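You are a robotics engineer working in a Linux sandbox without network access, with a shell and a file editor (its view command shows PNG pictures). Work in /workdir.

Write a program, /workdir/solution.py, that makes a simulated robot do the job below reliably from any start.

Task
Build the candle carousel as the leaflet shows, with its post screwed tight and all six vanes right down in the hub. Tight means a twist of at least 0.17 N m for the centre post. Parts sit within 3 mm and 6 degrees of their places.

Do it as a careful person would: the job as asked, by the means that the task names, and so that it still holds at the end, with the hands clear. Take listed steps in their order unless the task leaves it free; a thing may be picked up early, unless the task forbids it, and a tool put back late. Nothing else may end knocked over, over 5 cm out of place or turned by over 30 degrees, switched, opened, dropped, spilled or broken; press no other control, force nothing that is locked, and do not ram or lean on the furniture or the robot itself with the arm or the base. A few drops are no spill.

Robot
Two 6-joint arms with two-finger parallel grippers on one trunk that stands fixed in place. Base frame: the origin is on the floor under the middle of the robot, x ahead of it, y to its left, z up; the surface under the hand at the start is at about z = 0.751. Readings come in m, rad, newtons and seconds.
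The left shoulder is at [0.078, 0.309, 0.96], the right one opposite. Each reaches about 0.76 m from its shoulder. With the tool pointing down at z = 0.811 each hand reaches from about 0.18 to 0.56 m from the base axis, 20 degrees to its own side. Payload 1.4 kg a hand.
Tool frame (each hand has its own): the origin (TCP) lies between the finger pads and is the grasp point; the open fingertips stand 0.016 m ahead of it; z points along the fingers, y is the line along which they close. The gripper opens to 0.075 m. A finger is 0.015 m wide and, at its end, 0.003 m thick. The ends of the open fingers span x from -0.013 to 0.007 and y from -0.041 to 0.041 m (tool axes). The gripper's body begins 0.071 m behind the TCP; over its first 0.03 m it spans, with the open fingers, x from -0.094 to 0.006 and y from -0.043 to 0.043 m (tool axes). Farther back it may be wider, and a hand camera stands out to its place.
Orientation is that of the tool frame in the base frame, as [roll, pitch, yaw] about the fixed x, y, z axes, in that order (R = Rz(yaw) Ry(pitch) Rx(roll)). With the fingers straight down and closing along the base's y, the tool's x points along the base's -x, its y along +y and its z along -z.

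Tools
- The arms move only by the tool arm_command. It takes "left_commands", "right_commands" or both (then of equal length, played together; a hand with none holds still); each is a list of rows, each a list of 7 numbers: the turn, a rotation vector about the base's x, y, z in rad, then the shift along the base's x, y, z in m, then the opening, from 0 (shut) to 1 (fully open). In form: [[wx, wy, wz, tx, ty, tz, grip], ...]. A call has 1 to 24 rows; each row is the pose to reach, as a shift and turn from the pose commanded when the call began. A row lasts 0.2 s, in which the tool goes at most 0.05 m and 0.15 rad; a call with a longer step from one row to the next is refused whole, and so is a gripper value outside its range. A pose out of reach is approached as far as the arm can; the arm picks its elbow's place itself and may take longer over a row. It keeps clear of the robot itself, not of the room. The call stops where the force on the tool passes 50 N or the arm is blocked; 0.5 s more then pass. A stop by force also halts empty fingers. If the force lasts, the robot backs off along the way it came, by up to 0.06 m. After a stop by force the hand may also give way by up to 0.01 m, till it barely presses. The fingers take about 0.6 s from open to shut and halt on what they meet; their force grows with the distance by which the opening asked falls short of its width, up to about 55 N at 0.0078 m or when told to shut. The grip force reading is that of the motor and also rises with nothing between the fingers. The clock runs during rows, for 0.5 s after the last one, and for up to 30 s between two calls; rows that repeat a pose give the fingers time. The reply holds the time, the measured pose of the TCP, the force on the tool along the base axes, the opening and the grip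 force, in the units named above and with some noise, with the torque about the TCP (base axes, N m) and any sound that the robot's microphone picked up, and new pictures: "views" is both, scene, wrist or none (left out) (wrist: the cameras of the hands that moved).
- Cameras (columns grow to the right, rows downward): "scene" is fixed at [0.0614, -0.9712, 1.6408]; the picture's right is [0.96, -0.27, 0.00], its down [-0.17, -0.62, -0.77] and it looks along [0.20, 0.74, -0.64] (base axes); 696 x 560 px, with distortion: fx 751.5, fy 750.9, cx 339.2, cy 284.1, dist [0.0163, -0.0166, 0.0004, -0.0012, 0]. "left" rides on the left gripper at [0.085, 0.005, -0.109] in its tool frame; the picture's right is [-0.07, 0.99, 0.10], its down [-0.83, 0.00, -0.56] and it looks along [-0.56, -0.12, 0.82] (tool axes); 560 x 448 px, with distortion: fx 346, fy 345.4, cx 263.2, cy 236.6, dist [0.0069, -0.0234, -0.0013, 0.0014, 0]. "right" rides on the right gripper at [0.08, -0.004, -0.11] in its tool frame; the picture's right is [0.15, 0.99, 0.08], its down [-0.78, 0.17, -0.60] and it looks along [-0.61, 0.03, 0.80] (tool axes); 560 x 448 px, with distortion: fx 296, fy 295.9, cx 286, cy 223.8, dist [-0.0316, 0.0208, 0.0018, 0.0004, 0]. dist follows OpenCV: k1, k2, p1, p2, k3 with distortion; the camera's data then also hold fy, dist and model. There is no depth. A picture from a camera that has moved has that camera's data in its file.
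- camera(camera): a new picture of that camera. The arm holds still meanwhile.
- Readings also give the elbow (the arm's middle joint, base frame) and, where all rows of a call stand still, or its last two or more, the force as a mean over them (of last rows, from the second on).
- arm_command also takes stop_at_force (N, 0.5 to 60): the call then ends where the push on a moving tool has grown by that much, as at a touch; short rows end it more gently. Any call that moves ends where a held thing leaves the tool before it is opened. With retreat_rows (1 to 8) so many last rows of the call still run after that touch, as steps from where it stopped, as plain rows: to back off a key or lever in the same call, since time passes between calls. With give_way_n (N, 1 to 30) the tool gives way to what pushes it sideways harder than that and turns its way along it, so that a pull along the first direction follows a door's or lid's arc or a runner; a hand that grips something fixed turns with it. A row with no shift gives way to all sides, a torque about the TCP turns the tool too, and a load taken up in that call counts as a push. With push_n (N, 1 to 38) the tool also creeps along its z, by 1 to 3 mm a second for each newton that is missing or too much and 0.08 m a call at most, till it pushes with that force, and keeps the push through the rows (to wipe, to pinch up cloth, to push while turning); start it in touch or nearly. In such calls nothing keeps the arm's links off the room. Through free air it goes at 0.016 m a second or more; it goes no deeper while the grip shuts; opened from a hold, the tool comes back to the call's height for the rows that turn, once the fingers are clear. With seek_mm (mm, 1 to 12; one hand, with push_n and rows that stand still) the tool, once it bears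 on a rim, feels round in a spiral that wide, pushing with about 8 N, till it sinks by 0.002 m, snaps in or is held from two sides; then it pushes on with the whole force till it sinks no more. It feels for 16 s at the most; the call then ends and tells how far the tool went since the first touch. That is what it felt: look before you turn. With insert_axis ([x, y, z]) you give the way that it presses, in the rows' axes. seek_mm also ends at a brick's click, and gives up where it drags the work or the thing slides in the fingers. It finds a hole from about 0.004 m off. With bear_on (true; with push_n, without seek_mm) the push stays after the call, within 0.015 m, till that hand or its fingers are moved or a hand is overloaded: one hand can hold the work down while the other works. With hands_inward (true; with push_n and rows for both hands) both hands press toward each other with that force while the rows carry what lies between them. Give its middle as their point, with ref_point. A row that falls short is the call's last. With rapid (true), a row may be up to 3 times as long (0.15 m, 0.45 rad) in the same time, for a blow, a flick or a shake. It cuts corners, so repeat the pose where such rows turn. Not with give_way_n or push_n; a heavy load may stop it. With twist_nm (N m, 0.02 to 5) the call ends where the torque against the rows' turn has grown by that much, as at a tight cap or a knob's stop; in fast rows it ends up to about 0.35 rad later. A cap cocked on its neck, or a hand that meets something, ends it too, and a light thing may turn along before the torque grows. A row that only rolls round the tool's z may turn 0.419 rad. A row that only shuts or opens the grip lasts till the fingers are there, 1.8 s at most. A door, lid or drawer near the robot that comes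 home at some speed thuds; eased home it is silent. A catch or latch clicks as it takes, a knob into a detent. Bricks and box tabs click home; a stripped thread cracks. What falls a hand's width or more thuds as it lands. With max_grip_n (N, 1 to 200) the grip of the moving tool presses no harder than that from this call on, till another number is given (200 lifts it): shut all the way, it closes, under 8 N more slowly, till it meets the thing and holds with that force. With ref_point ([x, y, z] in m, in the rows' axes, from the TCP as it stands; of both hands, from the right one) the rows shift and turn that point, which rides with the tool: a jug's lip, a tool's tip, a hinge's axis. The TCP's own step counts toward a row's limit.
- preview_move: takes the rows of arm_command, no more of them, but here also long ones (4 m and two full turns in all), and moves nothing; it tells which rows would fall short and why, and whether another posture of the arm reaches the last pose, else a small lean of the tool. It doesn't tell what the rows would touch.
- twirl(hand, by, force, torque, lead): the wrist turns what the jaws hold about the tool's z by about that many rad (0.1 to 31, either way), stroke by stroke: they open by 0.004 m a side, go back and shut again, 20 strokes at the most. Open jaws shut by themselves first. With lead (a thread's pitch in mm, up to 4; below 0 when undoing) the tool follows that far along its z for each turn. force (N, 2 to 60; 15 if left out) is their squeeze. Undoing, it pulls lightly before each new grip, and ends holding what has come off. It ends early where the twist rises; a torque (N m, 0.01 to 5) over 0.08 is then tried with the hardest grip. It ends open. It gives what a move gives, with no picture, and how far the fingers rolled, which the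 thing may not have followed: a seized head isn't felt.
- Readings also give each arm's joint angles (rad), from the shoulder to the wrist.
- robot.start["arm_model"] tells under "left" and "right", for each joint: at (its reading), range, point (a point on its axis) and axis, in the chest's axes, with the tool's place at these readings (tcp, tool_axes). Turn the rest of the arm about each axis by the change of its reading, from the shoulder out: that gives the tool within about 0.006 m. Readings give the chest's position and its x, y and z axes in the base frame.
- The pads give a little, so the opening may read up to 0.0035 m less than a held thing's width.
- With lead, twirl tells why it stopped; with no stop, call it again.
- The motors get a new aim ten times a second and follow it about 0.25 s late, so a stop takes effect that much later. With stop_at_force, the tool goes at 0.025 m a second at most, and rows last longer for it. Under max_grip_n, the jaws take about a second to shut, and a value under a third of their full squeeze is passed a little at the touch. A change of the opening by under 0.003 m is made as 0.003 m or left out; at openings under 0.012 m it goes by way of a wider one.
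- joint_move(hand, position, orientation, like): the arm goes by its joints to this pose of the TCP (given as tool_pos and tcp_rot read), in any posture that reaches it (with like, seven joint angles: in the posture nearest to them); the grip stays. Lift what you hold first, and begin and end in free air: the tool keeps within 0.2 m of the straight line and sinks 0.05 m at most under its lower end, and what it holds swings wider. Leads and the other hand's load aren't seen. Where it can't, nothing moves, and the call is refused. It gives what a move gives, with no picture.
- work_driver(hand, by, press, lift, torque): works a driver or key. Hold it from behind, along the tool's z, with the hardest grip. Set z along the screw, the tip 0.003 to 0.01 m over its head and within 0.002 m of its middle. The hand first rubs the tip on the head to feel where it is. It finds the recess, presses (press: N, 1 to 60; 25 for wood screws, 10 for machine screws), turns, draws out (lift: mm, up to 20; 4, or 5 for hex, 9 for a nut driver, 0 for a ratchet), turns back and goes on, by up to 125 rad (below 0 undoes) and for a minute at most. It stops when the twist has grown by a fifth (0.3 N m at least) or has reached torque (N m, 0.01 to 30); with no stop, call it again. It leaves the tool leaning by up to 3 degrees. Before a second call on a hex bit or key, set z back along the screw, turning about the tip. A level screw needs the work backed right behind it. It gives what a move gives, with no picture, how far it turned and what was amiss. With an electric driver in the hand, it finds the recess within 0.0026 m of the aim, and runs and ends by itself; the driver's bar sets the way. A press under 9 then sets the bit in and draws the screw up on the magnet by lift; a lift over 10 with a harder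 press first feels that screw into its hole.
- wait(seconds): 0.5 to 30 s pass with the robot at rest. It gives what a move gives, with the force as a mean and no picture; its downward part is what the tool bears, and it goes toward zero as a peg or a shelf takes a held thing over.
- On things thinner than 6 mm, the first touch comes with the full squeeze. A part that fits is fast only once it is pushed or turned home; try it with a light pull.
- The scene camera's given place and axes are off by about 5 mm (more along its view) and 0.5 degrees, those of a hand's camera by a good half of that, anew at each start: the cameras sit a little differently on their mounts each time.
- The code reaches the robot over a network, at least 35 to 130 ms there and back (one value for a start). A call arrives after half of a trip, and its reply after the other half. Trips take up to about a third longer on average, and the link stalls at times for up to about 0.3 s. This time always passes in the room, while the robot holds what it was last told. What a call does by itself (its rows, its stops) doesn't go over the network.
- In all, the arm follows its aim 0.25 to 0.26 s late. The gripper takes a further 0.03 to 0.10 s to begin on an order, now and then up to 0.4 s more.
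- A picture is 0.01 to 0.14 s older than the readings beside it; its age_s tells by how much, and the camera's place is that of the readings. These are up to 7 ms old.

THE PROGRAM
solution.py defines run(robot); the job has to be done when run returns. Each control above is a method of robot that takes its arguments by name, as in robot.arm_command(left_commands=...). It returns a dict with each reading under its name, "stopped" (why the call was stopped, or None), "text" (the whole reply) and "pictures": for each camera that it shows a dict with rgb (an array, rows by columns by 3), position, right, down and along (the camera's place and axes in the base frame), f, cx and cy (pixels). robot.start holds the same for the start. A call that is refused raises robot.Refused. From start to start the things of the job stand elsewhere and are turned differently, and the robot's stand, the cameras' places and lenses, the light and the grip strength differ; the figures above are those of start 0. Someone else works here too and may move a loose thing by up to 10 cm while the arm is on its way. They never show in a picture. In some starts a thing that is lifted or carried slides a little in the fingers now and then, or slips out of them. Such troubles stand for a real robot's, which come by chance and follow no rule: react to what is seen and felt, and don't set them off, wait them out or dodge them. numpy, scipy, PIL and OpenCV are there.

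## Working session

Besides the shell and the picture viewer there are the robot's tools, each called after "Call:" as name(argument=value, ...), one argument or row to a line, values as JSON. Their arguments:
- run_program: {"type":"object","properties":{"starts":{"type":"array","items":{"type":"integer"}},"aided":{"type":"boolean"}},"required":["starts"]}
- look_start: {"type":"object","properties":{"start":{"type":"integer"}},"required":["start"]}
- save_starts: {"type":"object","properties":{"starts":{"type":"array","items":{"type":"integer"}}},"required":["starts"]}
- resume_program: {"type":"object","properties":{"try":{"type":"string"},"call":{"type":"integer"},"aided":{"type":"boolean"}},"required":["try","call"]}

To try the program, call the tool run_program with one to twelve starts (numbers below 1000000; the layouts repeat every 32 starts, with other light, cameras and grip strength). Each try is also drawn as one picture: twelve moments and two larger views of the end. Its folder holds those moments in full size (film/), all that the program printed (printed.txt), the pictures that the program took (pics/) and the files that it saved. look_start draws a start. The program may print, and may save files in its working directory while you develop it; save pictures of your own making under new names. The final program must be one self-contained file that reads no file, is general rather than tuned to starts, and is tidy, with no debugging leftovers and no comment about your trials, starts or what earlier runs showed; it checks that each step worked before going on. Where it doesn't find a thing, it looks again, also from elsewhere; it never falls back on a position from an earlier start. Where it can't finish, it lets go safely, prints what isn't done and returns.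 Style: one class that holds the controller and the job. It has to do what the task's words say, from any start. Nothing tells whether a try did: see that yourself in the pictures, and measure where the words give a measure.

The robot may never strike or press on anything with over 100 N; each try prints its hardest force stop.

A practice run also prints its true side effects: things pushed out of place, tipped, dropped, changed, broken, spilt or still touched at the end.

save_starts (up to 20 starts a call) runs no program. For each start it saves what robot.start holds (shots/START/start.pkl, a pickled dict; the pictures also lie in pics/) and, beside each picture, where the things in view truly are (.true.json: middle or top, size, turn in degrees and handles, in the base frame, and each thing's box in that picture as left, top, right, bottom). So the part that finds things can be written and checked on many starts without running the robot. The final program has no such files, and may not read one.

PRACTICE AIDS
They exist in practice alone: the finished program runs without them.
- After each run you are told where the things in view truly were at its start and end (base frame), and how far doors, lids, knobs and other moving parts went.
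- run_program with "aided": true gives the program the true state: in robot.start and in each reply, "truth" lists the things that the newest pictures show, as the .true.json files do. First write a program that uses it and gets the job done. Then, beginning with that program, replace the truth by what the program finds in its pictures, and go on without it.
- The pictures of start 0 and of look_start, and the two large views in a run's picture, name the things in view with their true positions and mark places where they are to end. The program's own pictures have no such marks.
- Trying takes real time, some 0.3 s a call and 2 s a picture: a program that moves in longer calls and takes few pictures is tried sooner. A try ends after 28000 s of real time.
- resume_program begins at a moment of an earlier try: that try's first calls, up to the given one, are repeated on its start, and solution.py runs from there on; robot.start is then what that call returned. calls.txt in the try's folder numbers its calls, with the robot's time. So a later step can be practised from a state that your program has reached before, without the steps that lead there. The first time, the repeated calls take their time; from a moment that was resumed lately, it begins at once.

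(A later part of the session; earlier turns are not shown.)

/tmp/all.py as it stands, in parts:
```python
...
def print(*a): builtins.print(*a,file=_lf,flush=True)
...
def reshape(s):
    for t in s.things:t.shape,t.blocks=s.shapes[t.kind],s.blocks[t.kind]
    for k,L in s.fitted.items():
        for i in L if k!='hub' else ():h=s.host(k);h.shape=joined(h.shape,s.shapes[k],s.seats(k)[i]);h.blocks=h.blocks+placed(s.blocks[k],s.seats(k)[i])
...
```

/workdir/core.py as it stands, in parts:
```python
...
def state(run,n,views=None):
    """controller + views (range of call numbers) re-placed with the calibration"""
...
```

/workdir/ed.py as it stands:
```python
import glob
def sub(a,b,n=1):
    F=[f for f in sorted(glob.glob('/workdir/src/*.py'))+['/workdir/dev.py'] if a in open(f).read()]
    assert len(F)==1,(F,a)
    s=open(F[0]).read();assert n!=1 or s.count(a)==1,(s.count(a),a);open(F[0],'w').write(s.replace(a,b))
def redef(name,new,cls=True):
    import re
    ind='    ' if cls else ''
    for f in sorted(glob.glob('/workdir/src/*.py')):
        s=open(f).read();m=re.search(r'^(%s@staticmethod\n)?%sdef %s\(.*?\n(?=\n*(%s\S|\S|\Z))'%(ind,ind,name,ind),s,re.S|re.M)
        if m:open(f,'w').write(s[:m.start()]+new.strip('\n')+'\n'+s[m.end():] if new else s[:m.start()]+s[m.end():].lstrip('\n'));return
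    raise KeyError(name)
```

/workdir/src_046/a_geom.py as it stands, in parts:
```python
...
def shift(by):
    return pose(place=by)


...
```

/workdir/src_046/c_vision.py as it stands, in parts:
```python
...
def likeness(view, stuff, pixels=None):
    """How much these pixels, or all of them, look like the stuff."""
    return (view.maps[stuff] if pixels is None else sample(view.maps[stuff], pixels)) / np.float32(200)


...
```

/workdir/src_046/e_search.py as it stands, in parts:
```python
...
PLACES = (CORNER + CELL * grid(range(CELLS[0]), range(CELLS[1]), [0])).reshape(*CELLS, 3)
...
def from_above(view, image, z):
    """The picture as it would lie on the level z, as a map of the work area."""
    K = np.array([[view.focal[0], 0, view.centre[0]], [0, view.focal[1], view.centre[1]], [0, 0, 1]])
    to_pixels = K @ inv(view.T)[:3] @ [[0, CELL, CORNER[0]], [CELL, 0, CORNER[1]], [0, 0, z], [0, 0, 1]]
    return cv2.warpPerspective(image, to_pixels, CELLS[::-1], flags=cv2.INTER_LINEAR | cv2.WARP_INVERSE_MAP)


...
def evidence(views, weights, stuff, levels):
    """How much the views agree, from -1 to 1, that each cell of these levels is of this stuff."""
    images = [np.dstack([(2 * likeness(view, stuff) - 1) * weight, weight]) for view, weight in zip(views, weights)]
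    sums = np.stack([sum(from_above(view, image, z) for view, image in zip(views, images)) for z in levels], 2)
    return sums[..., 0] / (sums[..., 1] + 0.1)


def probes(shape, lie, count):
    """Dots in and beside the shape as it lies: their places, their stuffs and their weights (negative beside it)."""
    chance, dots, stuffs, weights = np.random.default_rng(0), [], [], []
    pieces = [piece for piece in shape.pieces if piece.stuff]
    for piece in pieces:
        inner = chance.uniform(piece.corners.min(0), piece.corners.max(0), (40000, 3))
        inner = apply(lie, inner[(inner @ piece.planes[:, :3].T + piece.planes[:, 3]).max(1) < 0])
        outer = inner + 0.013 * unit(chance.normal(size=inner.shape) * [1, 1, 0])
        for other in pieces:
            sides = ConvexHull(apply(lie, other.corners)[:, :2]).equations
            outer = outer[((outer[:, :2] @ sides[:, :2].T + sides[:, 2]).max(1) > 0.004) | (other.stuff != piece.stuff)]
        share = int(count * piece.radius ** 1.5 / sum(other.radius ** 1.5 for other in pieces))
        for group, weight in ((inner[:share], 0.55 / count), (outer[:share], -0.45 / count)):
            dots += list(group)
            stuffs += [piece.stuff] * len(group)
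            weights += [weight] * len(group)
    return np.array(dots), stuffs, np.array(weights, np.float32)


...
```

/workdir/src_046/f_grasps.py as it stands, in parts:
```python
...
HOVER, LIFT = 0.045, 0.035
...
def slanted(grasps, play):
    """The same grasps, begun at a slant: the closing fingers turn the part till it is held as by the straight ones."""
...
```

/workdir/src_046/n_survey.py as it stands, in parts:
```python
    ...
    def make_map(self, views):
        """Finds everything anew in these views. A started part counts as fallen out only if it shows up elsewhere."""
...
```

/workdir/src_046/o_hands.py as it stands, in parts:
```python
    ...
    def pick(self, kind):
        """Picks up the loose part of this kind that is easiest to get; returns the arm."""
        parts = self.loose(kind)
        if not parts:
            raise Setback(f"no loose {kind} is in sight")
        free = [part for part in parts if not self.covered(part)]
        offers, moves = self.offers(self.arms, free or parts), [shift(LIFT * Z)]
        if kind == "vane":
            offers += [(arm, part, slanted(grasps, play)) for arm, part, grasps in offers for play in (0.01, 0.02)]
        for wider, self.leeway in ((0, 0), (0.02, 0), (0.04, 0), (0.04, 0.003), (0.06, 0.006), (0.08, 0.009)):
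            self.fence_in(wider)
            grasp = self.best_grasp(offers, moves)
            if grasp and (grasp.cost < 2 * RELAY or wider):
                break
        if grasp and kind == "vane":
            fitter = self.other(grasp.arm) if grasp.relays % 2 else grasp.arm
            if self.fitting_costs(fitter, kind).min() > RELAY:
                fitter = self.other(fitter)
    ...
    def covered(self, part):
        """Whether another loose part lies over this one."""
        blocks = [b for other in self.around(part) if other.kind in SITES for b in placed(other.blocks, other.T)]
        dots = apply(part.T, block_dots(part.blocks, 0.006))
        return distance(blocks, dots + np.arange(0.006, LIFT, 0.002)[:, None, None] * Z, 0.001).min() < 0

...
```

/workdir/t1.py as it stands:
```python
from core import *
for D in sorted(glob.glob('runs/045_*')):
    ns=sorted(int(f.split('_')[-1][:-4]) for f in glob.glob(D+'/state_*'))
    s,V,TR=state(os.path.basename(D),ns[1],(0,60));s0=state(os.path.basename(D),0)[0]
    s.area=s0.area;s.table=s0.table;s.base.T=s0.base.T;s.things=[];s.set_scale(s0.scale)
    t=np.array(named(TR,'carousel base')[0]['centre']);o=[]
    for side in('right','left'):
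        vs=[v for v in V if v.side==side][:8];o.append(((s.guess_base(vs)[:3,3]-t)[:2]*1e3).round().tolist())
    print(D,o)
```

Call:
run_program(
  starts=[5025,5059,5093,5127,5161,5196,5231,5265,5300,5337,5371,5406],
  aided=true,
)

```text
start 5025: the program ran to its end; ended at 2133 s after 1085 calls; force stops 0; side effects: none; picture: runs/046_start5025/film.png
truly, at the start (base frame, m): carousel base middle [0.499, -0.046, 0.776], turned 3.0 degrees; thin red candle middle [0.433, -0.274, 0.814], turned 108.0 degrees; thin red candle middle [0.435, -0.324, 0.814], turned 75.0 degrees; thin red candle middle [0.437, -0.374, 0.814], turned -18.0 degrees; thin red candle middle [0.439, -0.423, 0.814], turned -76.0 degrees; vane hub middle [0.562, -0.266, 0.783], turned 89.0 degrees; wooden vane middle [0.442, 0.33, 0.791], turned -93.0 degrees; wooden vane middle [0.527, 0.325, 0.791], turned -93.0 degrees; wooden vane middle [0.611, 0.321, 0.791], turned -93.0 degrees; wooden vane middle [0.435, 0.203, 0.791], turned -93.0 degrees; wooden vane middle [0.515, 0.184, 0.787], turned 58.0 degrees; wooden vane middle [0.604, 0.193, 0.791], turned -93.0 degrees; centre post middle [0.61, -0.374, 0.849], turned 104.0 degrees; black bag middle [0.275, 0.787, 0.958], its own corners [[0.13, 0.601, 0.957], [0.392, 0.583, 0.96], [0.42, 0.981, 0.957], [0.157, 1.0, 0.957]], 100% lying open; vane board middle [0.523, 0.26, 0.776], turned -93.0 degrees; carousel post board middle [0.521, -0.346, 0.774], turned -88.0 degrees
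truly, at the end (base frame, m): carousel base middle [0.44, 0.035, 0.776], turned -33.0 degrees; thin red candle middle [0.39, 0.025, 0.817], turned 173.0 degrees; thin red candle middle [0.491, 0.046, 0.817], turned 130.0 degrees; thin red candle middle [0.43, 0.086, 0.817], turned -75.0 degrees; thin red candle middle [0.451, -0.016, 0.817], turned -33.0 degrees; vane hub middle [0.44, 0.035, 0.932], turned -141.0 degrees; wooden vane middle [0.448, -0.022, 0.946], turned -82.0 degrees; wooden vane middle [0.395, -0.001, 0.943], turned -140.0 degrees; wooden vane middle [0.493, 0.015, 0.948], turned -21.0 degrees; wooden vane middle [0.484, 0.072, 0.946], turned 39.0 degrees; wooden vane middle [0.431, 0.093, 0.943], turned 99.0 degrees; wooden vane middle [0.386, 0.056, 0.942], turned 160.0 degrees; centre post middle [0.44, 0.035, 0.86], turned -105.0 degrees; carousel post board middle [0.521, -0.346, 0.774], turned -88.0 degrees; vane board middle [0.523, 0.26, 0.776], turned -93.0 degrees; mould half middle [0.535, -0.608, 0.813], turned 161.0 degrees

start 5059: the program ran to its end; ended at 1849 s after 989 calls; force stops 0; side effects: none; picture: runs/046_start5059/film.png
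truly, at the start (base frame, m): carousel base middle [0.442, 0.136, 0.776], turned -176.0 degrees; thin red candle middle [0.359, -0.102, 0.816], turned 43.0 degrees; thin red candle middle [0.363, -0.153, 0.816], turned 149.0 degrees; thin red candle middle [0.367, -0.205, 0.816], turned 84.0 degrees; thin red candle middle [0.371, -0.256, 0.816], turned -95.0 degrees; vane hub middle [0.475, -0.064, 0.784], turned -30.0 degrees; wooden vane middle [0.286, 0.458, 0.792], turned -88.0 degrees; wooden vane middle [0.374, 0.461, 0.792], turned -88.0 degrees; wooden vane middle [0.461, 0.465, 0.792], turned -88.0 degrees; wooden vane middle [0.292, 0.326, 0.792], turned -88.0 degrees; wooden vane middle [0.379, 0.329, 0.792], turned -88.0 degrees; wooden vane middle [0.467, 0.333, 0.792], turned -88.0 degrees; centre post middle [0.512, -0.202, 0.852], turned 46.0 degrees; vane board middle [0.377, 0.393, 0.776], turned -88.0 degrees; mould half middle [0.532, -0.453, 0.809], turned 92.0 degrees; carousel post board middle [0.452, -0.172, 0.774], turned -85.0 degrees
truly, at the end (base frame, m): carousel base middle [0.357, 0.053, 0.776], turned 107.0 degrees; thin red candle middle [0.332, 0.005, 0.82], turned 145.0 degrees; thin red candle middle [0.405, 0.028, 0.82], turned -68.0 degrees; thin red candle middle [0.309, 0.078, 0.819], turned -164.0 degrees; thin red candle middle [0.382, 0.101, 0.82], turned -74.0 degrees; vane hub middle [0.357, 0.053, 0.938], turned 15.0 degrees; wooden vane middle [0.372, 0.11, 0.954], turned 75.0 degrees; wooden vane middle [0.298, 0.038, 0.949], turned -166.0 degrees; wooden vane middle [0.314, 0.095, 0.951], turned 135.0 degrees; wooden vane middle [0.399, 0.01, 0.952], turned -44.0 degrees; wooden vane middle [0.414, 0.067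, 0.954], turned 15.0 degrees; wooden vane middle [0.34, -0.005, 0.949], turned -105.0 degrees; centre post middle [0.357, 0.053, 0.863], turned 106.0 degrees; vane board middle [0.375, 0.393, 0.776], turned -87.0 degrees; mould half middle [0.532, -0.453, 0.809], turned 92.0 degrees; carousel post board middle [0.452, -0.172, 0.774], turned -85.0 degrees

start 5093: the program ran to its end; ended at 1712 s after 925 calls; force stops 0; side effects: none; picture: runs/046_start5093/film.png
truly, at the start (base frame, m): carousel base middle [0.369, 0.102, 0.772], turned 16.0 degrees; thin red candle middle [0.328, -0.129, 0.812], turned 55.0 degrees; thin red candle middle [0.336, -0.18, 0.812], turned -112.0 degrees; thin red candle middle [0.344, -0.231, 0.812], turned 55.0 degrees; thin red candle middle [0.352, -0.282, 0.812], turned 86.0 degrees; vane hub middle [0.463, -0.128, 0.78], turned 26.0 degrees; wooden vane middle [0.277, 0.425, 0.773], turned -151.0 degrees; wooden vane middle [0.374, 0.44, 0.788], turned -83.0 degrees; wooden vane middle [0.461, 0.451, 0.788], turned -83.0 degrees; wooden vane middle [0.303, 0.298, 0.788], turned -83.0 degrees; wooden vane middle [0.39, 0.309, 0.788], turned -83.0 degrees; wooden vane middle [0.477, 0.32, 0.788], turned -83.0 degrees; centre post middle [0.48, -0.224, 0.848], turned 38.0 degrees; vane board middle [0.382, 0.372, 0.772], turned -83.0 degrees; carousel post board middle [0.426, -0.192, 0.77], turned -81.0 degrees; carousel leaflet middle [0.668, 0.078, 0.887], turned -86.0 degrees
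truly, at the end (base frame, m): carousel base middle [0.367, 0.033, 0.772], turned 0.0 degrees; thin red candle middle [0.329, 0.071, 0.815], turned 57.0 degrees; thin red candle middle [0.405, 0.071, 0.815], turned -151.0 degrees; thin red candle middle [0.329, -0.004, 0.815], turned 174.0 degrees; thin red candle middle [0.405, -0.004, 0.815], turned -114.0 degrees; vane hub middle [0.367, 0.034, 0.933], turned 104.0 degrees; wooden vane middle [0.351, 0.092, 0.944], turned 105.0 degrees; wooden vane middle [0.309, 0.05, 0.946], turned 164.0 degrees; wooden vane middle [0.324, -0.008, 0.949], turned -136.0 degrees; wooden vane middle [0.381, -0.024, 0.95], turned -76.0 degrees; wooden vane middle [0.424, 0.018, 0.949], turned -16.0 degrees; wooden vane middle [0.409, 0.076, 0.947], turned 44.0 degrees; centre post middle [0.367, 0.033, 0.859], turned -108.0 degrees; vane board middle [0.382, 0.372, 0.772], turned -83.0 degrees; carousel post board middle [0.426, -0.192, 0.77], turned -81.0 degrees

start 5127: the program ran to its end; ended at 1873 s after 971 calls; force stops 0; side effects: none; picture: runs/046_start5127/film.png
truly, at the start (base frame, m): carousel base middle [0.396, 0.047, 0.766], turned 124.0 degrees; thin red candle middle [0.356, -0.223, 0.805], turned -74.0 degrees; thin red candle middle [0.36, -0.273, 0.805], turned 36.0 degrees; thin red candle middle [0.365, -0.324, 0.805], turned 35.0 degrees; thin red candle middle [0.369, -0.374, 0.805], turned 154.0 degrees; vane hub middle [0.469, -0.224, 0.773], turned -112.0 degrees; wooden vane middle [0.351, 0.379, 0.761], turned 6.0 degrees; wooden vane middle [0.476, 0.349, 0.767], turned -173.0 degrees; wooden vane middle [0.565, 0.372, 0.781], turned -95.0 degrees; wooden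 vane middle [0.382, 0.258, 0.781], turned -95.0 degrees; wooden vane middle [0.468, 0.25, 0.781], turned -95.0 degrees; wooden vane middle [0.596, 0.238, 0.767], turned -111.0 degrees; centre post middle [0.532, -0.305, 0.84], turned -178.0 degrees; carousel post board middle [0.448, -0.291, 0.763], turned -85.0 degrees; vane board middle [0.473, 0.312, 0.765], turned -95.0 degrees
truly, at the end (base frame, m): carousel base middle [0.368, 0.008, 0.766], turned 124.0 degrees; thin red candle middle [0.419, -0.003, 0.808], turned 85.0 degrees; thin red candle middle [0.357, -0.044, 0.808], turned 32.0 degrees; thin red candle middle [0.316, 0.017, 0.808], turned 164.0 degrees; thin red candle middle [0.379, 0.059, 0.808], turned -157.0 degrees; vane hub middle [0.368, 0.007, 0.924], turned -14.0 degrees; wooden vane middle [0.352, 0.064, 0.94], turned 106.0 degrees; wooden vane middle [0.328, -0.035, 0.939], turned -134.0 degrees; wooden vane middle [0.312, 0.021, 0.941], turned 166.0 degrees; wooden vane middle [0.426, -0.006, 0.935], turned -13.0 degrees; wooden vane middle [0.409, 0.05, 0.937], turned 46.0 degrees; wooden vane middle [0.385, -0.049, 0.936], turned -74.0 degrees; centre post middle [0.368, 0.008, 0.851], turned 38.0 degrees; carousel post board middle [0.448, -0.291, 0.763], turned -85.0 degrees; vane board middle [0.473, 0.312, 0.765], turned -95.0 degrees

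start 5161: the program ran to its end; ended at 2611 s after 1283 calls; force stops 0; side effects: none; picture: runs/046_start5161/film.png
truly, at the start (base frame, m): carousel base middle [0.473, -0.088, 0.77], turned -169.0 degrees; thin red candle middle [0.335, -0.285, 0.808], turned 100.0 degrees; thin red candle middle [0.331, -0.335, 0.808], turned -135.0 degrees; thin red candle middle [0.327, -0.385, 0.808], turned -44.0 degrees; thin red candle middle [0.324, -0.436, 0.808], turned -173.0 degrees; vane hub middle [0.465, -0.276, 0.777], turned 167.0 degrees; wooden vane middle [0.364, 0.305, 0.765], turned -5.0 degrees; wooden vane middle [0.5, 0.284, 0.785], turned -101.0 degrees; wooden vane middle [0.584, 0.267, 0.785], turned -101.0 degrees; wooden vane middle [0.391, 0.174, 0.785], turned -101.0 degrees; wooden vane middle [0.444, 0.105, 0.765], turned -106.0 degrees; wooden vane middle [0.563, 0.127, 0.771], turned -162.0 degrees; centre post middle [0.487, -0.421, 0.843], turned 28.0 degrees; carousel post board middle [0.415, -0.367, 0.767], turned -94.0 degrees; vane board middle [0.487, 0.219, 0.769], turned -101.0 degrees; carousel leaflet middle [0.709, -0.112, 0.885], turned -96.0 degrees
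truly, at the end (base frame, m): carousel base middle [0.374, -0.026, 0.77], turned 169.0 degrees; thin red candle middle [0.403, -0.07, 0.811], turned -108.0 degrees; thin red candle middle [0.33, -0.056, 0.812], turned -15.0 degrees; thin red candle middle [0.344, 0.017, 0.811], turned -120.0 degrees; thin red candle middle [0.418, 0.003, 0.811], turned 27.0 degrees; vane hub middle [0.374, -0.026, 0.927], turned -33.0 degrees; wooden vane middle [0.371, -0.085, 0.939], turned -93.0 degrees; wooden vane middle [0.325, 0.005, 0.942], turned 147.0 degrees; wooden vane middle [0.426, 0.0, 0.939], turned 27.0 degrees; wooden vane middle [0.377, 0.032, 0.941], turned 88.0 degrees; wooden vane middle [0.423, -0.059, 0.938], turned -33.0 degrees; wooden vane middle [0.322, -0.053, 0.941], turned -153.0 degrees; centre post middle [0.374, -0.026, 0.854], turned 165.0 degrees; carousel post board middle [0.415, -0.367, 0.767], turned -94.0 degrees; vane board middle [0.487, 0.219, 0.769], turned -101.0 degrees

start 5196: the program ran to its end; ended at 2130 s after 1140 calls; force stops 0; side effects: none; picture: runs/046_start5196/film.png
truly, at the start (base frame, m): carousel base middle [0.404, -0.058, 0.762], turned 82.0 degrees; thin red candle middle [0.303, -0.274, 0.8], turned -41.0 degrees; thin red candle middle [0.306, -0.324, 0.8], turned -139.0 degrees; thin red candle middle [0.309, -0.373, 0.8], turned -18.0 degrees; thin red candle middle [0.312, -0.422, 0.8], turned -126.0 degrees; vane hub middle [0.413, -0.308, 0.769], turned 169.0 degrees; wooden vane middle [0.38, 0.334, 0.777], turned -101.0 degrees; wooden vane middle [0.462, 0.318, 0.777], turned -101.0 degrees; wooden vane middle [0.545, 0.303, 0.777], turned -101.0 degrees; wooden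 vane middle [0.356, 0.21, 0.777], turned -101.0 degrees; wooden vane middle [0.439, 0.194, 0.777], turned -101.0 degrees; wooden vane middle [0.521, 0.179, 0.777], turned -101.0 degrees; centre post middle [0.447, -0.369, 0.834], turned -74.0 degrees; carousel post board middle [0.391, -0.343, 0.76], turned -87.0 degrees; vane board middle [0.45, 0.254, 0.761], turned -101.0 degrees; carousel leaflet middle [0.682, -0.165, 0.878], turned -95.0 degrees
truly, at the end (base frame, m): carousel base middle [0.388, -0.028, 0.762], turned -22.0 degrees; thin red candle middle [0.367, 0.019, 0.803], turned -34.0 degrees; thin red candle middle [0.408, -0.075, 0.804], turned 6.0 degrees; thin red candle middle [0.34, -0.049, 0.803], turned 116.0 degrees; thin red candle middle [0.435, -0.008, 0.803], turned 59.0 degrees; vane hub middle [0.388, -0.028, 0.916], turned -146.0 degrees; wooden vane middle [0.341, -0.06, 0.932], turned -146.0 degrees; wooden vane middle [0.384, 0.03, 0.927], turned 94.0 degrees; wooden vane middle [0.337, -0.002, 0.929], turned 154.0 degrees; wooden vane middle [0.436, 0.004, 0.927], turned 34.0 degrees; wooden vane middle [0.44, -0.053, 0.929], turned -26.0 degrees; wooden vane middle [0.391, -0.085, 0.932], turned -87.0 degrees; centre post middle [0.388, -0.028, 0.845], turned 34.0 degrees; carousel post board middle [0.39, -0.344, 0.76], turned -86.0 degrees; vane board middle [0.45, 0.254, 0.761], turned -101.0 degrees; carousel leaflet middle [0.682, -0.165, 0.878], turned -95.0 degrees

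start 5231: the program ran to its end; ended at 2430 s after 1215 calls; force stops 0; side effects: none; picture: runs/046_start5231/film.png
truly, at the start (base frame, m): carousel base middle [0.496, -0.044, 0.77], turned -50.0 degrees; thin red candle middle [0.447, -0.327, 0.807], turned -68.0 degrees; thin red candle middle [0.448, -0.376, 0.807], turned -51.0 degrees; thin red candle middle [0.45, -0.425, 0.807], turned -71.0 degrees; vane hub middle [0.572, -0.251, 0.777], turned -3.0 degrees; wooden vane middle [0.428, 0.293, 0.765], turned -65.0 degrees; wooden vane middle [0.547, 0.289, 0.785], turned -92.0 degrees; wooden vane middle [0.63, 0.286, 0.785], turned -92.0 degrees; wooden vane middle [0.46, 0.167, 0.785], turned -92.0 degrees; wooden vane middle [0.543, 0.164, 0.785], turned -92.0 degrees; wooden vane middle [0.626, 0.162, 0.785], turned -92.0 degrees; centre post middle [0.614, -0.379, 0.841], turned -19.0 degrees; black bag middle [0.258, 0.772, 0.952], its own corners [[0.117, 0.584, 0.952], [0.38, 0.571, 0.954], [0.399, 0.97, 0.951], [0.136, 0.983, 0.951]], 100% lying open; carousel post board middle [0.531, -0.35, 0.767], turned -89.0 degrees; candle pack middle [-0.027, 0.681, 0.993], turned -2.0 degrees; candle pack middle [-0.027, 0.679, 0.976], turned -4.0 degrees
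truly, at the end (base frame, m): carousel base middle [0.437, 0.013, 0.77], turned -111.0 degrees; thin red candle middle [0.391, -0.008, 0.811], turned 24.0 degrees; thin red candle middle [0.484, 0.033, 0.81], turned 79.0 degrees; thin red candle middle [0.417, 0.059, 0.812], turned -104.0 degrees; thin red candle middle [0.458, -0.034, 0.811], turned -13.0 degrees; vane hub middle [0.437, 0.012, 0.922], turned -131.0 degrees; wooden vane middle [0.455, -0.041, 0.935], turned -72.0 degrees; wooden vane middle [0.493, 0.002, 0.935], turned -11.0 degrees; wooden vane middle [0.418, 0.066, 0.936], turned 110.0 degrees; wooden vane middle [0.474, 0.055, 0.935], turned 49.0 degrees; wooden vane middle [0.382, 0.023, 0.935], turned 169.0 degrees; wooden vane middle [0.4, -0.03, 0.935], turned -131.0 degrees; centre post middle [0.437, 0.013, 0.852], turned 123.0 degrees; carousel post board middle [0.531, -0.35, 0.767], turned -89.0 degrees; vane board middle [0.549, 0.225, 0.769], turned -93.0 degrees; black bag middle [0.258, 0.772, 0.952], its own corners [[0.117, 0.584, 0.952], [0.38, 0.571, 0.954], [0.399, 0.97, 0.951], [0.136, 0.983, 0.951]], 100% lying open

start 5265: the program ran to its end; ended at 2177 s after 1133 calls; force stops 0; side effects: none; picture: runs/046_start5265/film.png
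truly, at the start (base frame, m): carousel base middle [0.464, -0.008, 0.776], turned 165.0 degrees; thin red candle middle [0.379, -0.232, 0.815], turned -160.0 degrees; thin red candle middle [0.382, -0.284, 0.815], turned -123.0 degrees; thin red candle middle [0.385, -0.335, 0.815], turned 142.0 degrees; thin red candle middle [0.388, -0.387, 0.815], turned 83.0 degrees; vane hub middle [0.498, -0.237, 0.783], turned 0.0 degrees; wooden vane middle [0.341, 0.379, 0.777], turned 36.0 degrees; wooden vane middle [0.466, 0.377, 0.791], turned -97.0 degrees; wooden vane middle [0.596, 0.353, 0.772], turned -38.0 degrees; wooden vane middle [0.363, 0.256, 0.791], turned -97.0 degrees; wooden vane middle [0.45, 0.246, 0.791], turned -97.0 degrees; wooden vane middle [0.537, 0.235, 0.791], turned -97.0 degrees; centre post middle [0.517, -0.347, 0.851], turned 103.0 degrees; carousel post board middle [0.471, -0.304, 0.773], turned -87.0 degrees; vane board middle [0.457, 0.309, 0.775], turned -97.0 degrees
truly, at the end (base frame, m): carousel base middle [0.39, 0.001, 0.776], turned 133.0 degrees; thin red candle middle [0.388, -0.053, 0.819], turned -51.0 degrees; thin red candle middle [0.392, 0.054, 0.82], turned 162.0 degrees; thin red candle middle [0.443, 0.0, 0.819], turned -88.0 degrees; vane hub middle [0.39, 0.001, 0.937], turned 157.0 degrees; wooden vane middle [0.382, 0.059, 0.954], turned 98.0 degrees; wooden vane middle [0.438, 0.036, 0.952], turned 37.0 degrees; wooden vane middle [0.446, -0.023, 0.948], turned -23.0 degrees; wooden vane middle [0.398, -0.059, 0.947], turned -83.0 degrees; wooden vane middle [0.343, -0.036, 0.95], turned -143.0 degrees; wooden vane middle [0.335, 0.023, 0.953], turned 157.0 degrees; centre post middle [0.39, 0.001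, 0.862], turned 144.0 degrees; vane board middle [0.458, 0.309, 0.775], turned -97.0 degrees; carousel post board middle [0.471, -0.304, 0.773], turned -87.0 degrees; mould half middle [0.718, -0.333, 0.81], turned 59.0 degrees

start 5300: the program ran to its end; ended at 2506 s after 1303 calls; force stops 0; side effects: none; picture: runs/046_start5300/film.png
truly, at the start (base frame, m): carousel base middle [0.394, 0.164, 0.775], turned 90.0 degrees; thin red candle middle [0.403, -0.075, 0.812], turned 141.0 degrees; thin red candle middle [0.392, -0.122, 0.812], turned 115.0 degrees; thin red candle middle [0.382, -0.169, 0.812], turned -120.0 degrees; thin red candle middle [0.371, -0.216, 0.812], turned 13.0 degrees; vane hub middle [0.544, -0.068, 0.781], turned 15.0 degrees; wooden vane middle [0.339, 0.523, 0.789], turned -76.0 degrees; wooden vane middle [0.429, 0.521, 0.776], turned 154.0 degrees; wooden vane middle [0.497, 0.563, 0.789], turned -76.0 degrees; wooden vane middle [0.369, 0.404, 0.789], turned -76.0 degrees; wooden vane middle [0.451, 0.336, 0.77], turned 71.0 degrees; wooden vane middle [0.527, 0.444, 0.789], turned -76.0 degrees; centre post middle [0.501, -0.218, 0.845], turned -130.0 degrees; carousel post board middle [0.467, -0.163, 0.772], turned -103.0 degrees; vane board middle [0.434, 0.481, 0.774], turned -76.0 degrees; carousel leaflet middle [0.702, 0.165, 0.891], turned -87.0 degrees
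truly, at the end (base frame, m): carousel base middle [0.367, 0.089, 0.775], turned -21.0 degrees; thin red candle middle [0.322, 0.069, 0.815], turned -149.0 degrees; thin red candle middle [0.413, 0.109, 0.815], turned 21.0 degrees; thin red candle middle [0.347, 0.135, 0.815], turned 83.0 degrees; vane hub middle [0.367, 0.089, 0.925], turned 87.0 degrees; wooden vane middle [0.364, 0.033, 0.938], turned -93.0 degrees; wooden vane middle [0.319, 0.118, 0.935], turned 148.0 degrees; wooden vane middle [0.317, 0.062, 0.936], turned -152.0 degrees; wooden vane middle [0.414, 0.059, 0.94], turned -33.0 degrees; wooden vane middle [0.416, 0.114, 0.939], turned 27.0 degrees; wooden vane middle [0.37, 0.144, 0.937], turned 87.0 degrees; vane board middle [0.434, 0.481, 0.774], turned -76.0 degrees; carousel post board middle [0.466, -0.164, 0.772], turned -103.0 degrees; mould half middle [0.326, 0.701, 0.807], turned -135.0 degrees

start 5337: the program ran to its end; ended at 2120 s after 1081 calls; force stops 0; side effects: none; picture: runs/046_start5337/film.png
truly, at the start (base frame, m): carousel base middle [0.566, 0.051, 0.762], turned 109.0 degrees; thin red candle middle [0.425, -0.193, 0.8], turned 121.0 degrees; thin red candle middle [0.432, -0.242, 0.8], turned -150.0 degrees; thin red candle middle [0.44, -0.292, 0.8], turned -62.0 degrees; thin red candle middle [0.447, -0.341, 0.8], turned -81.0 degrees; vane hub middle [0.52, -0.184, 0.769], turned -118.0 degrees; wooden vane middle [0.424, 0.389, 0.777], turned -89.0 degrees; wooden vane middle [0.51, 0.367, 0.763], turned 85.0 degrees; wooden vane middle [0.593, 0.391, 0.777], turned -89.0 degrees; wooden vane middle [0.426, 0.261, 0.777], turned -89.0 degrees; wooden vane middle [0.506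, 0.223, 0.757], turned 65.0 degrees; wooden vane middle [0.595, 0.264, 0.777], turned -89.0 degrees; centre post middle [0.575, -0.281, 0.834], turned -37.0 degrees; mould half middle [0.442, 0.594, 0.792], turned 82.0 degrees; vane board middle [0.509, 0.324, 0.761], turned -89.0 degrees; carousel post board middle [0.52, -0.255, 0.759], turned -82.0 degrees
truly, at the end (base frame, m): carousel base middle [0.426, 0.021, 0.762], turned 40.0 degrees; thin red candle middle [0.422, -0.031, 0.803], turned -137.0 degrees; thin red candle middle [0.375, 0.025, 0.803], turned -68.0 degrees; thin red candle middle [0.478, 0.017, 0.803], turned 99.0 degrees; thin red candle middle [0.43, 0.072, 0.803], turned -60.0 degrees; vane hub middle [0.426, 0.021, 0.917], turned -148.0 degrees; wooden vane middle [0.377, -0.01, 0.93], turned -148.0 degrees; wooden vane middle [0.428, -0.037, 0.932], turned -88.0 degrees; wooden vane middle [0.375, 0.049, 0.928], turned 152.0 degrees; wooden vane middle [0.477, -0.007, 0.933], turned -28.0 degrees; wooden vane middle [0.475, 0.051, 0.932], turned 32.0 degrees; wooden vane middle [0.424, 0.079, 0.929], turned 92.0 degrees; centre post middle [0.426, 0.021, 0.846], turned -174.0 degrees; vane board middle [0.509, 0.324, 0.761], turned -89.0 degrees; carousel post board middle [0.52, -0.255, 0.759], turned -82.0 degrees; mould half middle [0.442, 0.594, 0.792], turned 82.0 degrees

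start 5371: the program did not end by itself; ended at 259 s after 134 calls; force stops 0; side effects: none; picture: runs/046_start5371/film.png
truly, at the start (base frame, m): carousel base middle [0.471, 0.115, 0.772], turned 62.0 degrees; thin red candle middle [0.371, -0.156, 0.811], turned -99.0 degrees; thin red candle middle [0.383, -0.204, 0.811], turned 132.0 degrees; thin red candle middle [0.395, -0.252, 0.811], turned -13.0 degrees; thin red candle middle [0.407, -0.301, 0.811], turned 81.0 degrees; vane hub middle [0.518, -0.15, 0.779], turned 173.0 degrees; wooden vane middle [0.337, 0.452, 0.768], turned 141.0 degrees; wooden vane middle [0.479, 0.461, 0.788], turned -87.0 degrees; wooden vane middle [0.563, 0.465, 0.788], turned -87.0 degrees; wooden vane middle [0.401, 0.33, 0.788], turned -87.0 degrees; wooden vane middle [0.485, 0.334, 0.788], turned -87.0 degrees; wooden vane middle [0.569, 0.338, 0.788], turned -87.0 degrees; centre post middle [0.563, -0.217, 0.845], turned -148.0 degrees; vane board middle [0.482, 0.395, 0.772], turned -87.0 degrees; carousel post board middle [0.471, -0.208, 0.77], turned -76.0 degrees; wick pin middle [0.58, -0.471, 0.812], turned 93.0 degrees
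truly, at the end (base frame, m): carousel base middle [0.382, 0.01, 0.772], turned 62.0 degrees; thin red candle middle [0.371, -0.156, 0.811], turned -99.0 degrees; thin red candle middle [0.383, -0.204, 0.811], turned 132.0 degrees; thin red candle middle [0.395, -0.252, 0.811], turned -13.0 degrees; thin red candle middle [0.407, -0.301, 0.811], turned 81.0 degrees; vane hub middle [0.518, -0.15, 0.779], turned 173.0 degrees; wooden vane middle [0.337, 0.452, 0.768], turned 141.0 degrees; wooden vane middle [0.479, 0.461, 0.788], turned -87.0 degrees; wooden vane middle [0.563, 0.465, 0.788], turned -87.0 degrees; wooden vane middle [0.401, 0.33, 0.788], turned -87.0 degrees; wooden vane middle [0.485, 0.334, 0.788], turned -87.0 degrees; wooden vane middle [0.569, 0.338, 0.788], turned -87.0 degrees; centre post middle [0.563, -0.217, 0.845], turned -148.0 degrees; vane board middle [0.482, 0.395, 0.772], turned -87.0 degrees; carousel post board middle [0.471, -0.208, 0.77], turned -76.0 degrees; wick pin middle [0.58, -0.471, 0.812], turned 93.0 degrees

start 5406: the program ran to its end; ended at 2665 s after 1267 calls; force stops 0; side effects: none; picture: runs/046_start5406/film.png
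truly, at the start (base frame, m): carousel base middle [0.515, 0.125, 0.776], turned 111.0 degrees; thin red candle middle [0.444, -0.079, 0.816], turned -26.0 degrees; thin red candle middle [0.442, -0.13, 0.816], turned -159.0 degrees; thin red candle middle [0.44, -0.182, 0.816], turned -170.0 degrees; thin red candle middle [0.438, -0.233, 0.816], turned -163.0 degrees; vane hub middle [0.552, -0.08, 0.783], turned -132.0 degrees; wooden vane middle [0.471, 0.497, 0.792], turned -99.0 degrees; wooden vane middle [0.557, 0.483, 0.792], turned -99.0 degrees; wooden vane middle [0.685, 0.478, 0.777], turned -118.0 degrees; wooden vane middle [0.45, 0.368, 0.792], turned -99.0 degrees; wooden vane middle [0.535, 0.353, 0.792], turned -99.0 degrees; wooden vane middle [0.621, 0.339, 0.792], turned -99.0 degrees; centre post middle [0.607, -0.193, 0.851], turned -161.0 degrees; mould half middle [0.538, -0.447, 0.808], turned -8.0 degrees; carousel post board middle [0.528, -0.159, 0.774], turned -92.0 degrees; vane board middle [0.546, 0.416, 0.776], turned -99.0 degrees
truly, at the end (base frame, m): carousel base middle [0.455, 0.095, 0.776], turned 52.0 degrees; thin red candle middle [0.402, 0.089, 0.819], turned -18.0 degrees; thin red candle middle [0.448, 0.148, 0.819], turned 135.0 degrees; thin red candle middle [0.461, 0.042, 0.819], turned -87.0 degrees; thin red candle middle [0.507, 0.101, 0.819], turned -36.0 degrees; vane hub middle [0.455, 0.095, 0.936], turned 51.0 degrees; wooden vane middle [0.492, 0.141, 0.95], turned 51.0 degrees; wooden vane middle [0.397, 0.104, 0.952], turned 171.0 degrees; wooden vane middle [0.477, 0.039, 0.949], turned -69.0 degrees; wooden vane middle [0.514, 0.086, 0.948], turned -9.0 degrees; wooden vane middle [0.434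, 0.15, 0.951], turned 111.0 degrees; wooden vane middle [0.418, 0.049, 0.951], turned -129.0 degrees; centre post middle [0.455, 0.095, 0.862], turned -99.0 degrees; mould half middle [0.538, -0.447, 0.808], turned -8.0 degrees; vane board middle [0.545, 0.416, 0.776], turned -99.0 degrees; carousel post board middle [0.528, -0.159, 0.774], turned -92.0 degrees
```

```bash
cd /workdir && ./sm 046; echo; tail -15 runs/046_start5371/out.txt | cut -c1-250; echo; tail -12 runs/046_start5371/printed.txt | cut -c1-250; tail -4 runs/046_start5371/calls.txt; ls runs/046_start5371; free -g
```

```text
046_start5025 #1085 t2133 END real 2785 cpu 238 post 1 candle 4 hub 1 vane 6 relay 4
046_start5059 #989 t1849 END real 2259 cpu 170 post 1 candle 4 hub 1 vane 6 relay 0
046_start5093 #925 t1712 END real 2116 cpu 177 post 1 candle 4 hub 1 vane 6 relay 0
046_start5127 #971 t1873 END real 2398 cpu 187 post 1 candle 4 hub 1 vane 6 relay 2
046_start5161 #1283 t2611 END real 3379 cpu 308 post 1 candle 4 hub 1 vane 6 relay 4
   #577 hub: stopped in row 7 (right hand): the held thing left the tool; the commanded pose i [travel play send]
   #627 hub: the hub isn't in the fingers as it was taken. [pick see_hold see_hold]
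   #839 vane: the vane doesn't go into its seat. [install push_home]
046_start5196 #1140 t2130 END real 2721 cpu 221 post 1 candle 4 hub 1 vane 6 relay 0
   #460 candle: the candle isn't where it was seen. [reach_for locate locate]
   #880 vane: the vane doesn't sit right down. [install]
046_start5231 #1215 t2430 END real 3010 cpu 226 post 1 candle 4 hub 1 vane 6 relay 4
   #687 vane: the vane sticks. [install fetch pick]
046_start5265 #1133 t2177 END real 2791 cpu 237 post 1 candle 4 hub 1 vane 6 relay 2
046_start5300 #1303 t2506 END real 3137 cpu 267 post 1 candle 4 hub 1 vane 6 relay 0
   #59 place_stand: the base isn't where it was seen. [reach_for locate locate]
   #908 vane: the vane doesn't sit right down. [install]
   #1003 vane: the vane doesn't sit right down. [install]
046_start5337 #1081 t2120 END real 2695 cpu 231 post 1 candle 4 hub 1 vane 6 relay 3
046_start5371 NO END #100 t201 cal (0.9828133631227117, 14, 14) scale 1.067 [1.079] err(3 -0 1) tilt  relay 0
046_start5406 #1267 t2665 END real 3336 cpu 305 post 1 candle 4 hub 1 vane 6 relay 7
   #929 vane: the vane isn't where it was seen. [reach_for locate locate]
   #1096 vane: the vane isn't in the fingers as it was taken. [pick see_hold see_hold]
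   #1118 vane: the vane isn't in the fingers as it was taken. [hand_over see_hold see_hold]

#0 t0 CHECKPOINT get_bearings 
#56 t90 cal (0.7504798507207365, 10, 10) scale 1.074 [1.079] err(5 2 -2) tilt 0/0
#56 t90 map 16 missing {} edge 0.28 base (0.477 0.116 0.752) 0.77
      vane (0.34 0.45 0.77) 0.96 err(-0 4 -3) tilt 36/37 dyaw 0
#56 t90 CHECKPOINT place_stand 
#58 t115  locate base (-0.3 0.1 0.1)d (-1.8 -0.3 4.3)mm m0.84 err(4 2 1) tilt 0/0
#60 t118  locate base (-0.1 0.3 0.1)d (0.2 0.5 0.3)mm m0.81 err(5 2 1) tilt 1/0
#63 t125 grasp left base cost 1.4 r0 w21 lean 23 slack 0.69 lag(0.3 0.5 0.5) F(-1 -0 0) w39.0
#68 t138  locate base (-0.2 -0.3 0.0)d (-0.2 2.7 2.0)mm m0.87 err(5 -0 3) tilt 1/0
#69 t142 CHECKPOINT tune_arms 
#100 t201 cal (0.9828133631227117, 14, 14) scale 1.067 [1.079] err(3 -0 1) tilt 0/0

131 254.0 s camera
132 255.8 s arm_command
133 255.9 s camera
134 259.4 s arm_command
calls.txt
film
film.png
out.txt
pics
printed.txt
solution.py
state_0.pkl
state_56.pkl
state_69.pkl
views
               total        used        free      shared  buff/cache   available
Mem:               3           0           3           0           0           3
Swap:              0           0           0
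```

```bash
cd /workdir && export OMP_NUM_THREADS=1; cat > t2.py <<'E'
from ed import *
sub('''    images = [np.dstack([(2 * likeness(view, stuff) - 1) * weight, weight]) for view, weight in zip(views, weights)]
    sums = np.stack([sum(from_above(view, image, z) for view, image in zip(views, images)) for z in levels], 2)
    return sums[..., 0] / (sums[..., 1] + 0.1)
''','''    sums = np.full((len(levels), *PLACES.shape[:2], 2), [0, 0.1], np.float32)
    for view, weight in zip(views, weights):
        image = np.dstack([(2 * likeness(view, stuff) - 1) * weight, weight])
        for layer, z in zip(sums, levels):
            layer += from_above(view, image, z)
    return np.divide(*sums.transpose(3, 1, 2, 0), order="C")
''')
E
python3 t2.py; sed -i "s/^for name,f in dict/s.hub=s.make_thing('hub',s.base.T@s.seats('hub')[0])\nfor name,f in dict/" t1.py; timeout 500 python3 t1.py
```

```text
import {'RssAnon': 59, 'RssFile': 54, 'VmHWM': 116}
views 16 {'RssAnon': 167, 'RssFile': 57, 'VmHWM': 224}
map {'RssAnon': 208, 'RssFile': 63, 'VmHWM': 382} 19.39250612258911 16
{'usable': (2, 31), 'evidence': (72, 17), 'slide_onto': (5, 16), 'outline': (2, 16), 'fit': (2, 17), 'spin_onto': (1, 16), 'filled': (0, 20), 'likely_poses': (122, 15), 'distance': (0, 20)}
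base [0.385 0.014 0.757] 0.81
leaflet [0.751 0.089 0.755] 0.87
vane board [0.481 0.399 0.757] 0.65
hub [ 0.523 -0.152  0.761] 1.0
offers 6 {'RssAnon': 208, 'RssFile': 63, 'VmHWM': 382}
best 192 {'RssAnon': 324, 'RssFile': 63, 'VmHWM': 388}
circle 19 {'RssAnon': 324, 'RssFile': 63, 'VmHWM': 388}
cand 44 {'RssAnon': 341, 'RssFile': 63, 'VmHWM': 404}
```

```bash
cd /workdir && export OMP_NUM_THREADS=1; sed -n '/^def slanted/,/^# --/p' src/f_grasps.py; cat > t3.py <<'E'
from core import *
import core,tracemalloc
s,V,TR=state('046_start5371',69,(101,134));reshape(s)
print({k:[len(g.T) for g in G] for k,G in s.grasps.items()},PLACES.shape)
f=core.likely_poses
def g(views, weights, shape, *a):
    c=tracemalloc.get_traced_memory()[0];tracemalloc.reset_peak();r=f(views,weights,shape,*a);print({p.stuff for p in shape.pieces},(tracemalloc.get_traced_memory()[1]-c)>>20,len(r));return r
core.likely_poses=g;tracemalloc.start();s.make_map(V)
E
python3 t3.py
```

```text
def slanted(grasps, play):
    """The same grasps, begun at a slant: the closing fingers turn the part till it is held as by the straight ones."""
    slants = lathe((18 * DEG, 0), (36 * DEG, 0), count=8)[:, [0, 2, 1]]
    turns = about(grasps.place, slants @ grasps.T[0, :3, :3].T)
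    return Record(T=np.vstack(turns[:, None] @ grasps.T), held=np.tile(grasps.T, (len(turns), 1, 1)),
                  costs=np.tile(grasps.costs, len(turns)), risks=np.repeat(8 + 3 * norm(slants, axis=1), len(grasps.T)),
                  width=grasps.width, opening=grasps.width + play)


def part_grasps(kind, blocks, scale):
    """A loose part's grasps, site by site; those whose fingers would close on more than the site are barred."""
    families, dots = [make_grasps(site, scale, kind != "vane") for site in SITES[kind]], block_dots(blocks, 0.005)
    for grasps in families:
        x, y, z = np.moveaxis((dots - grasps.T[:, None, :3, 3]) @ grasps.T[:, :3, :3], 2, 0) / MM
        caught = (z < 18) & (x < 7) & (x > 0.85 * z - 23) & (abs(y) > grasps.width / MM / 2 + 1)
        grasps.costs[caught.any(1)] = np.inf
    return families


{'post': [1152, 1152], 'candle': [1152, 1152], 'hub': [1152], 'vane': [96, 96, 96, 96, 96, 96, 96, 96, 96, 96, 96, 96, 96, 96, 96, 96, 96, 96, 96, 96]} (205, 425, 3)
{'white'} 72 57
{'brown', 'pale'} 22 474
{'slate', 'pale'} 26 273
{'brown', None} 88 6489
{'ruddy'} 122 2989
{'pale'} 28 11933
```

```bash
cd /workdir && export OMP_NUM_THREADS=1; cat > t2.py <<'E'
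from ed import *
sub('''        inner = chance.uniform(piece.corners.min(0), piece.corners.max(0), (40000, 3))
''','''        inner = chance.uniform(piece.corners.min(0), piece.corners.max(0), (5000 if len(piece.planes) > 30 else 40000, 3))
'''.replace('''        inner = chance.uniform(piece.corners.min(0), piece.corners.max(0), (5000 if len(piece.planes) > 30 else 40000, 3))
''','''        draws = min(40000, 10 ** 6 // len(piece.planes))
        inner = chance.uniform(piece.corners.min(0), piece.corners.max(0), (draws, 3))
'''))
sub('''        free = [part for part in parts if not self.covered(part)]
        offers, moves = self.offers(self.arms, free or parts), [shift(LIFT * Z)]
        if kind == "vane":
            offers += [(arm, part, slanted(grasps, play)) for arm, part, grasps in offers for play in (0.01, 0.02)]
''','''        parts = [part for part in parts if not self.covered(part)] or parts
        offers, moves = self.offers(self.arms, parts), [shift(LIFT * Z)]
        if kind == "vane":
            slants = [(arm, slanted(grasps, play)) for arm, _, grasps in offers[::len(parts)] for play in (0.01, 0.02)]
            offers += [(arm, part, grasps) for arm, grasps in slants for part in parts]
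''')
E
python3 t2.py; sed -i "s/for a,p,g in O for pl/for a,p,g in O[::6] for pl/" t1.py; timeout 500 python3 t1.py; ./lr 046_start5300 860 1075 'locate|held' | cut -c1-150 | head -70
```

```text
import {'RssAnon': 59, 'RssFile': 54, 'VmHWM': 116}
views 16 {'RssAnon': 167, 'RssFile': 57, 'VmHWM': 224}
map {'RssAnon': 211, 'RssFile': 63, 'VmHWM': 308} 18.479461669921875 16
{'usable': (2, 31), 'evidence': (72, 17), 'slide_onto': (5, 16), 'outline': (2, 16), 'fit': (2, 17), 'spin_onto': (1, 16), 'filled': (0, 20), 'likely_poses': (72, 17), 'distance': (0, 20)}
base [0.385 0.014 0.757] 0.81
leaflet [0.751 0.089 0.755] 0.87
vane board [0.481 0.399 0.757] 0.65
hub [ 0.523 -0.152  0.761] 1.0
offers 6 {'RssAnon': 211, 'RssFile': 63, 'VmHWM': 308}
best 32 {'RssAnon': 212, 'RssFile': 63, 'VmHWM': 308}
circle 19 {'RssAnon': 212, 'RssFile': 63, 'VmHWM': 308}
cand 44 {'RssAnon': 212, 'RssFile': 63, 'VmHWM': 308}
#867 grasp left vane cost 3.5 r0 w4 lean 15 slack 0.17 lag(0.1 0.0 0.7) F(1 -0 -0) w22.0
#871 seat 3 cost 3.2
#877 meas vane h31.5 (0.0 -0.6) (-1.2 0.1 -0.3) m0.75 0.86 lag(0.6 -0.8 -1.6) F(0 -1 0) w3.1 P-9
#880 meas vane h21.9 (0.4 -0.5) (-0.4 -0.5 -0.1) m0.95 0.85 lag(-0.2 -0.6 -0.4) F(-0 -1 0) w3.1 P-9
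#888 meas vane h19.2 (-0.2 -0.1) (0.1 -0.6 0.6) m0.98 0.86 lag(-0.1 0.2 0.2) F(1 -1 2) w3.1 P-9
#891 meas vane h16.3 (-0.1 -0.1) (1.0 -2.0 1.1) m0.96 0.86 lag(0.8 1.0 4.7) F(-0 0 2) w3.1 P-10
#894 meas vane h16.1 (-0.0 0.2) (1.1 -2.3 1.3) m0.95 0.86 lag(0.7 1.0 4.7) F(1 -1 0) w2.9 P-10
#897 meas vane h12.7 (1.3 0.2) (1.1 -3.2 -0.0) m0.93 0.83 lag(0.8 -0.1 12.5) F(0 -1 13) w2.9 P-11
#900 meas vane h11.2 (3.6 -0.3) (0.6 -5.4 -4.5) m0.87 0.83 lag(1.7 0.1 10.7) F(-1 1 18) w2.9 P-11
#906 meas vane h10.0 (0.7 0.1) (0.2 -0.8 0.1) m0.95 0.88 lag(0.5 -0.1 -1.4) F(-0 -1 -0) w13.9 P-10
#908 meas vane h10.0 (0.7 0.1) (0.2 -0.9 0.2) m0.95 0.90 lag(0.5 -0.1 -1.4) F(-0 -1 -0) w13.9 P-10
Setback: the vane doesn't sit right down.
#908 at install
#959 map 9 missing {} edge 0.24 base (0.376 0.086 0.759) 0.91
 vane (0.44 0.52 0.77) 0.88 err(13 2 -8) tilt 33/33 dyaw -1
#965 grasp left vane cost 2.3 r0 w4 lean 22 slack 0.49 lag(0.2 0.0 0.4) F(-0 0 0) w15.3
#968 meas vane h10.4 (-0.5 -0.2) (-0.8 -1.1 0.5) m0.87 0.81 lag(0.3 0.2 0.5) F(-0 1 1) w15.3 P-10
#973 meas vane h17.2 (-2.3 0.1) (-0.7 3.6 -0.4) m0.77 0.77 lag(1.0 0.5 -1.5) F(-1 -0 -0) w2.9 P-11
#976 meas vane h14.1 (-1.7 -0.0) (-1.2 -2.9 0.5) m0.77 0.82 lag(-2.8 0.2 16.4) F(-2 2 15) w2.9 P-10
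#979 meas vane h16.8 (-1.6 0.0) (0.1 -1.6 -0.2) m0.76 0.85 lag(-1.2 0.4 14.2) F(-2 1 21) w2.9 P-11
#982 meas vane h16.9 (-1.3 0.0) (-0.2 -1.5 0.1) m0.70 0.83 lag(-2.6 1.4 11.7) F(-2 1 26) w2.9 P-11
#985 meas vane h18.4 (-1.9 0.1) (-0.4 -0.0 -0.2) m0.67 0.84 lag(-0.9 0.0 17.1) F(-3 2 33) w2.9 P-11
#988 meas vane h18.9 (-2.0 0.2) (-0.6 0.8 0.2) m0.67 0.82 lag(-0.4 0.8 18.9) F(-3 1 38) w2.9 P-11
#991 meas vane h18.6 (-2.4 0.2) (-0.7 0.9 0.0) m0.68 0.83 lag(-1.0 -1.1 18.7) F(-3 2 42) w2.9 P-11
#996 meas vane h9.4 (1.4 -0.0) (0.2 -4.0 0.1) m0.86 0.90 lag(-3.2 2.2 -4.7) F(-1 0 -1) w2.9 P-11
#1001 meas vane h11.3 (0.5 -0.2) (-0.6 -1.8 0.3) m0.75 0.83 lag(0.7 1.4 -0.2) F(-0 0 -1) w13.8 P-11
#1003 meas vane h10.9 (0.6 -0.1) (-0.5 -2.0 0.2) m0.83 0.83 lag(0.7 1.4 -0.2) F(-0 0 -1) w13.8 P-11
Setback: the vane doesn't sit right down.
#1003 at install
#1053 map 9 missing {} edge 0.24 base (0.375 0.087 0.759) 0.89
 vane (0.44 0.52 0.77) 1.00 err(13 3 -10) tilt 34/33 dyaw 1
#1061 grasp left vane cost 2.3 r0 w4 lean 22 slack 0.52 lag(-0.5 -0.1 0.1) F(-2 -0 0) w15.3
#1064 meas vane h8.9 (1.1 0.0) (0.2 -3.9 0.4) m0.93 0.81 lag(-0.5 -0.1 0.1) F(0 0 0) w15.3 P-11
#1070 meas vane h8.8 (1.3 -0.1) (-0.2 -4.1 0.6) m0.91 0.84 lag(0.3 -0.2 -0.0) F(0 -1 -0) w2.9 P-11
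#1073 meas vane h8.9 (1.3 0.0) (1.0 -4.1 -0.8) m0.91 0.81 lag(0.6 -0.4 8.0) F(-0 0 12) w2.9 P-11
```

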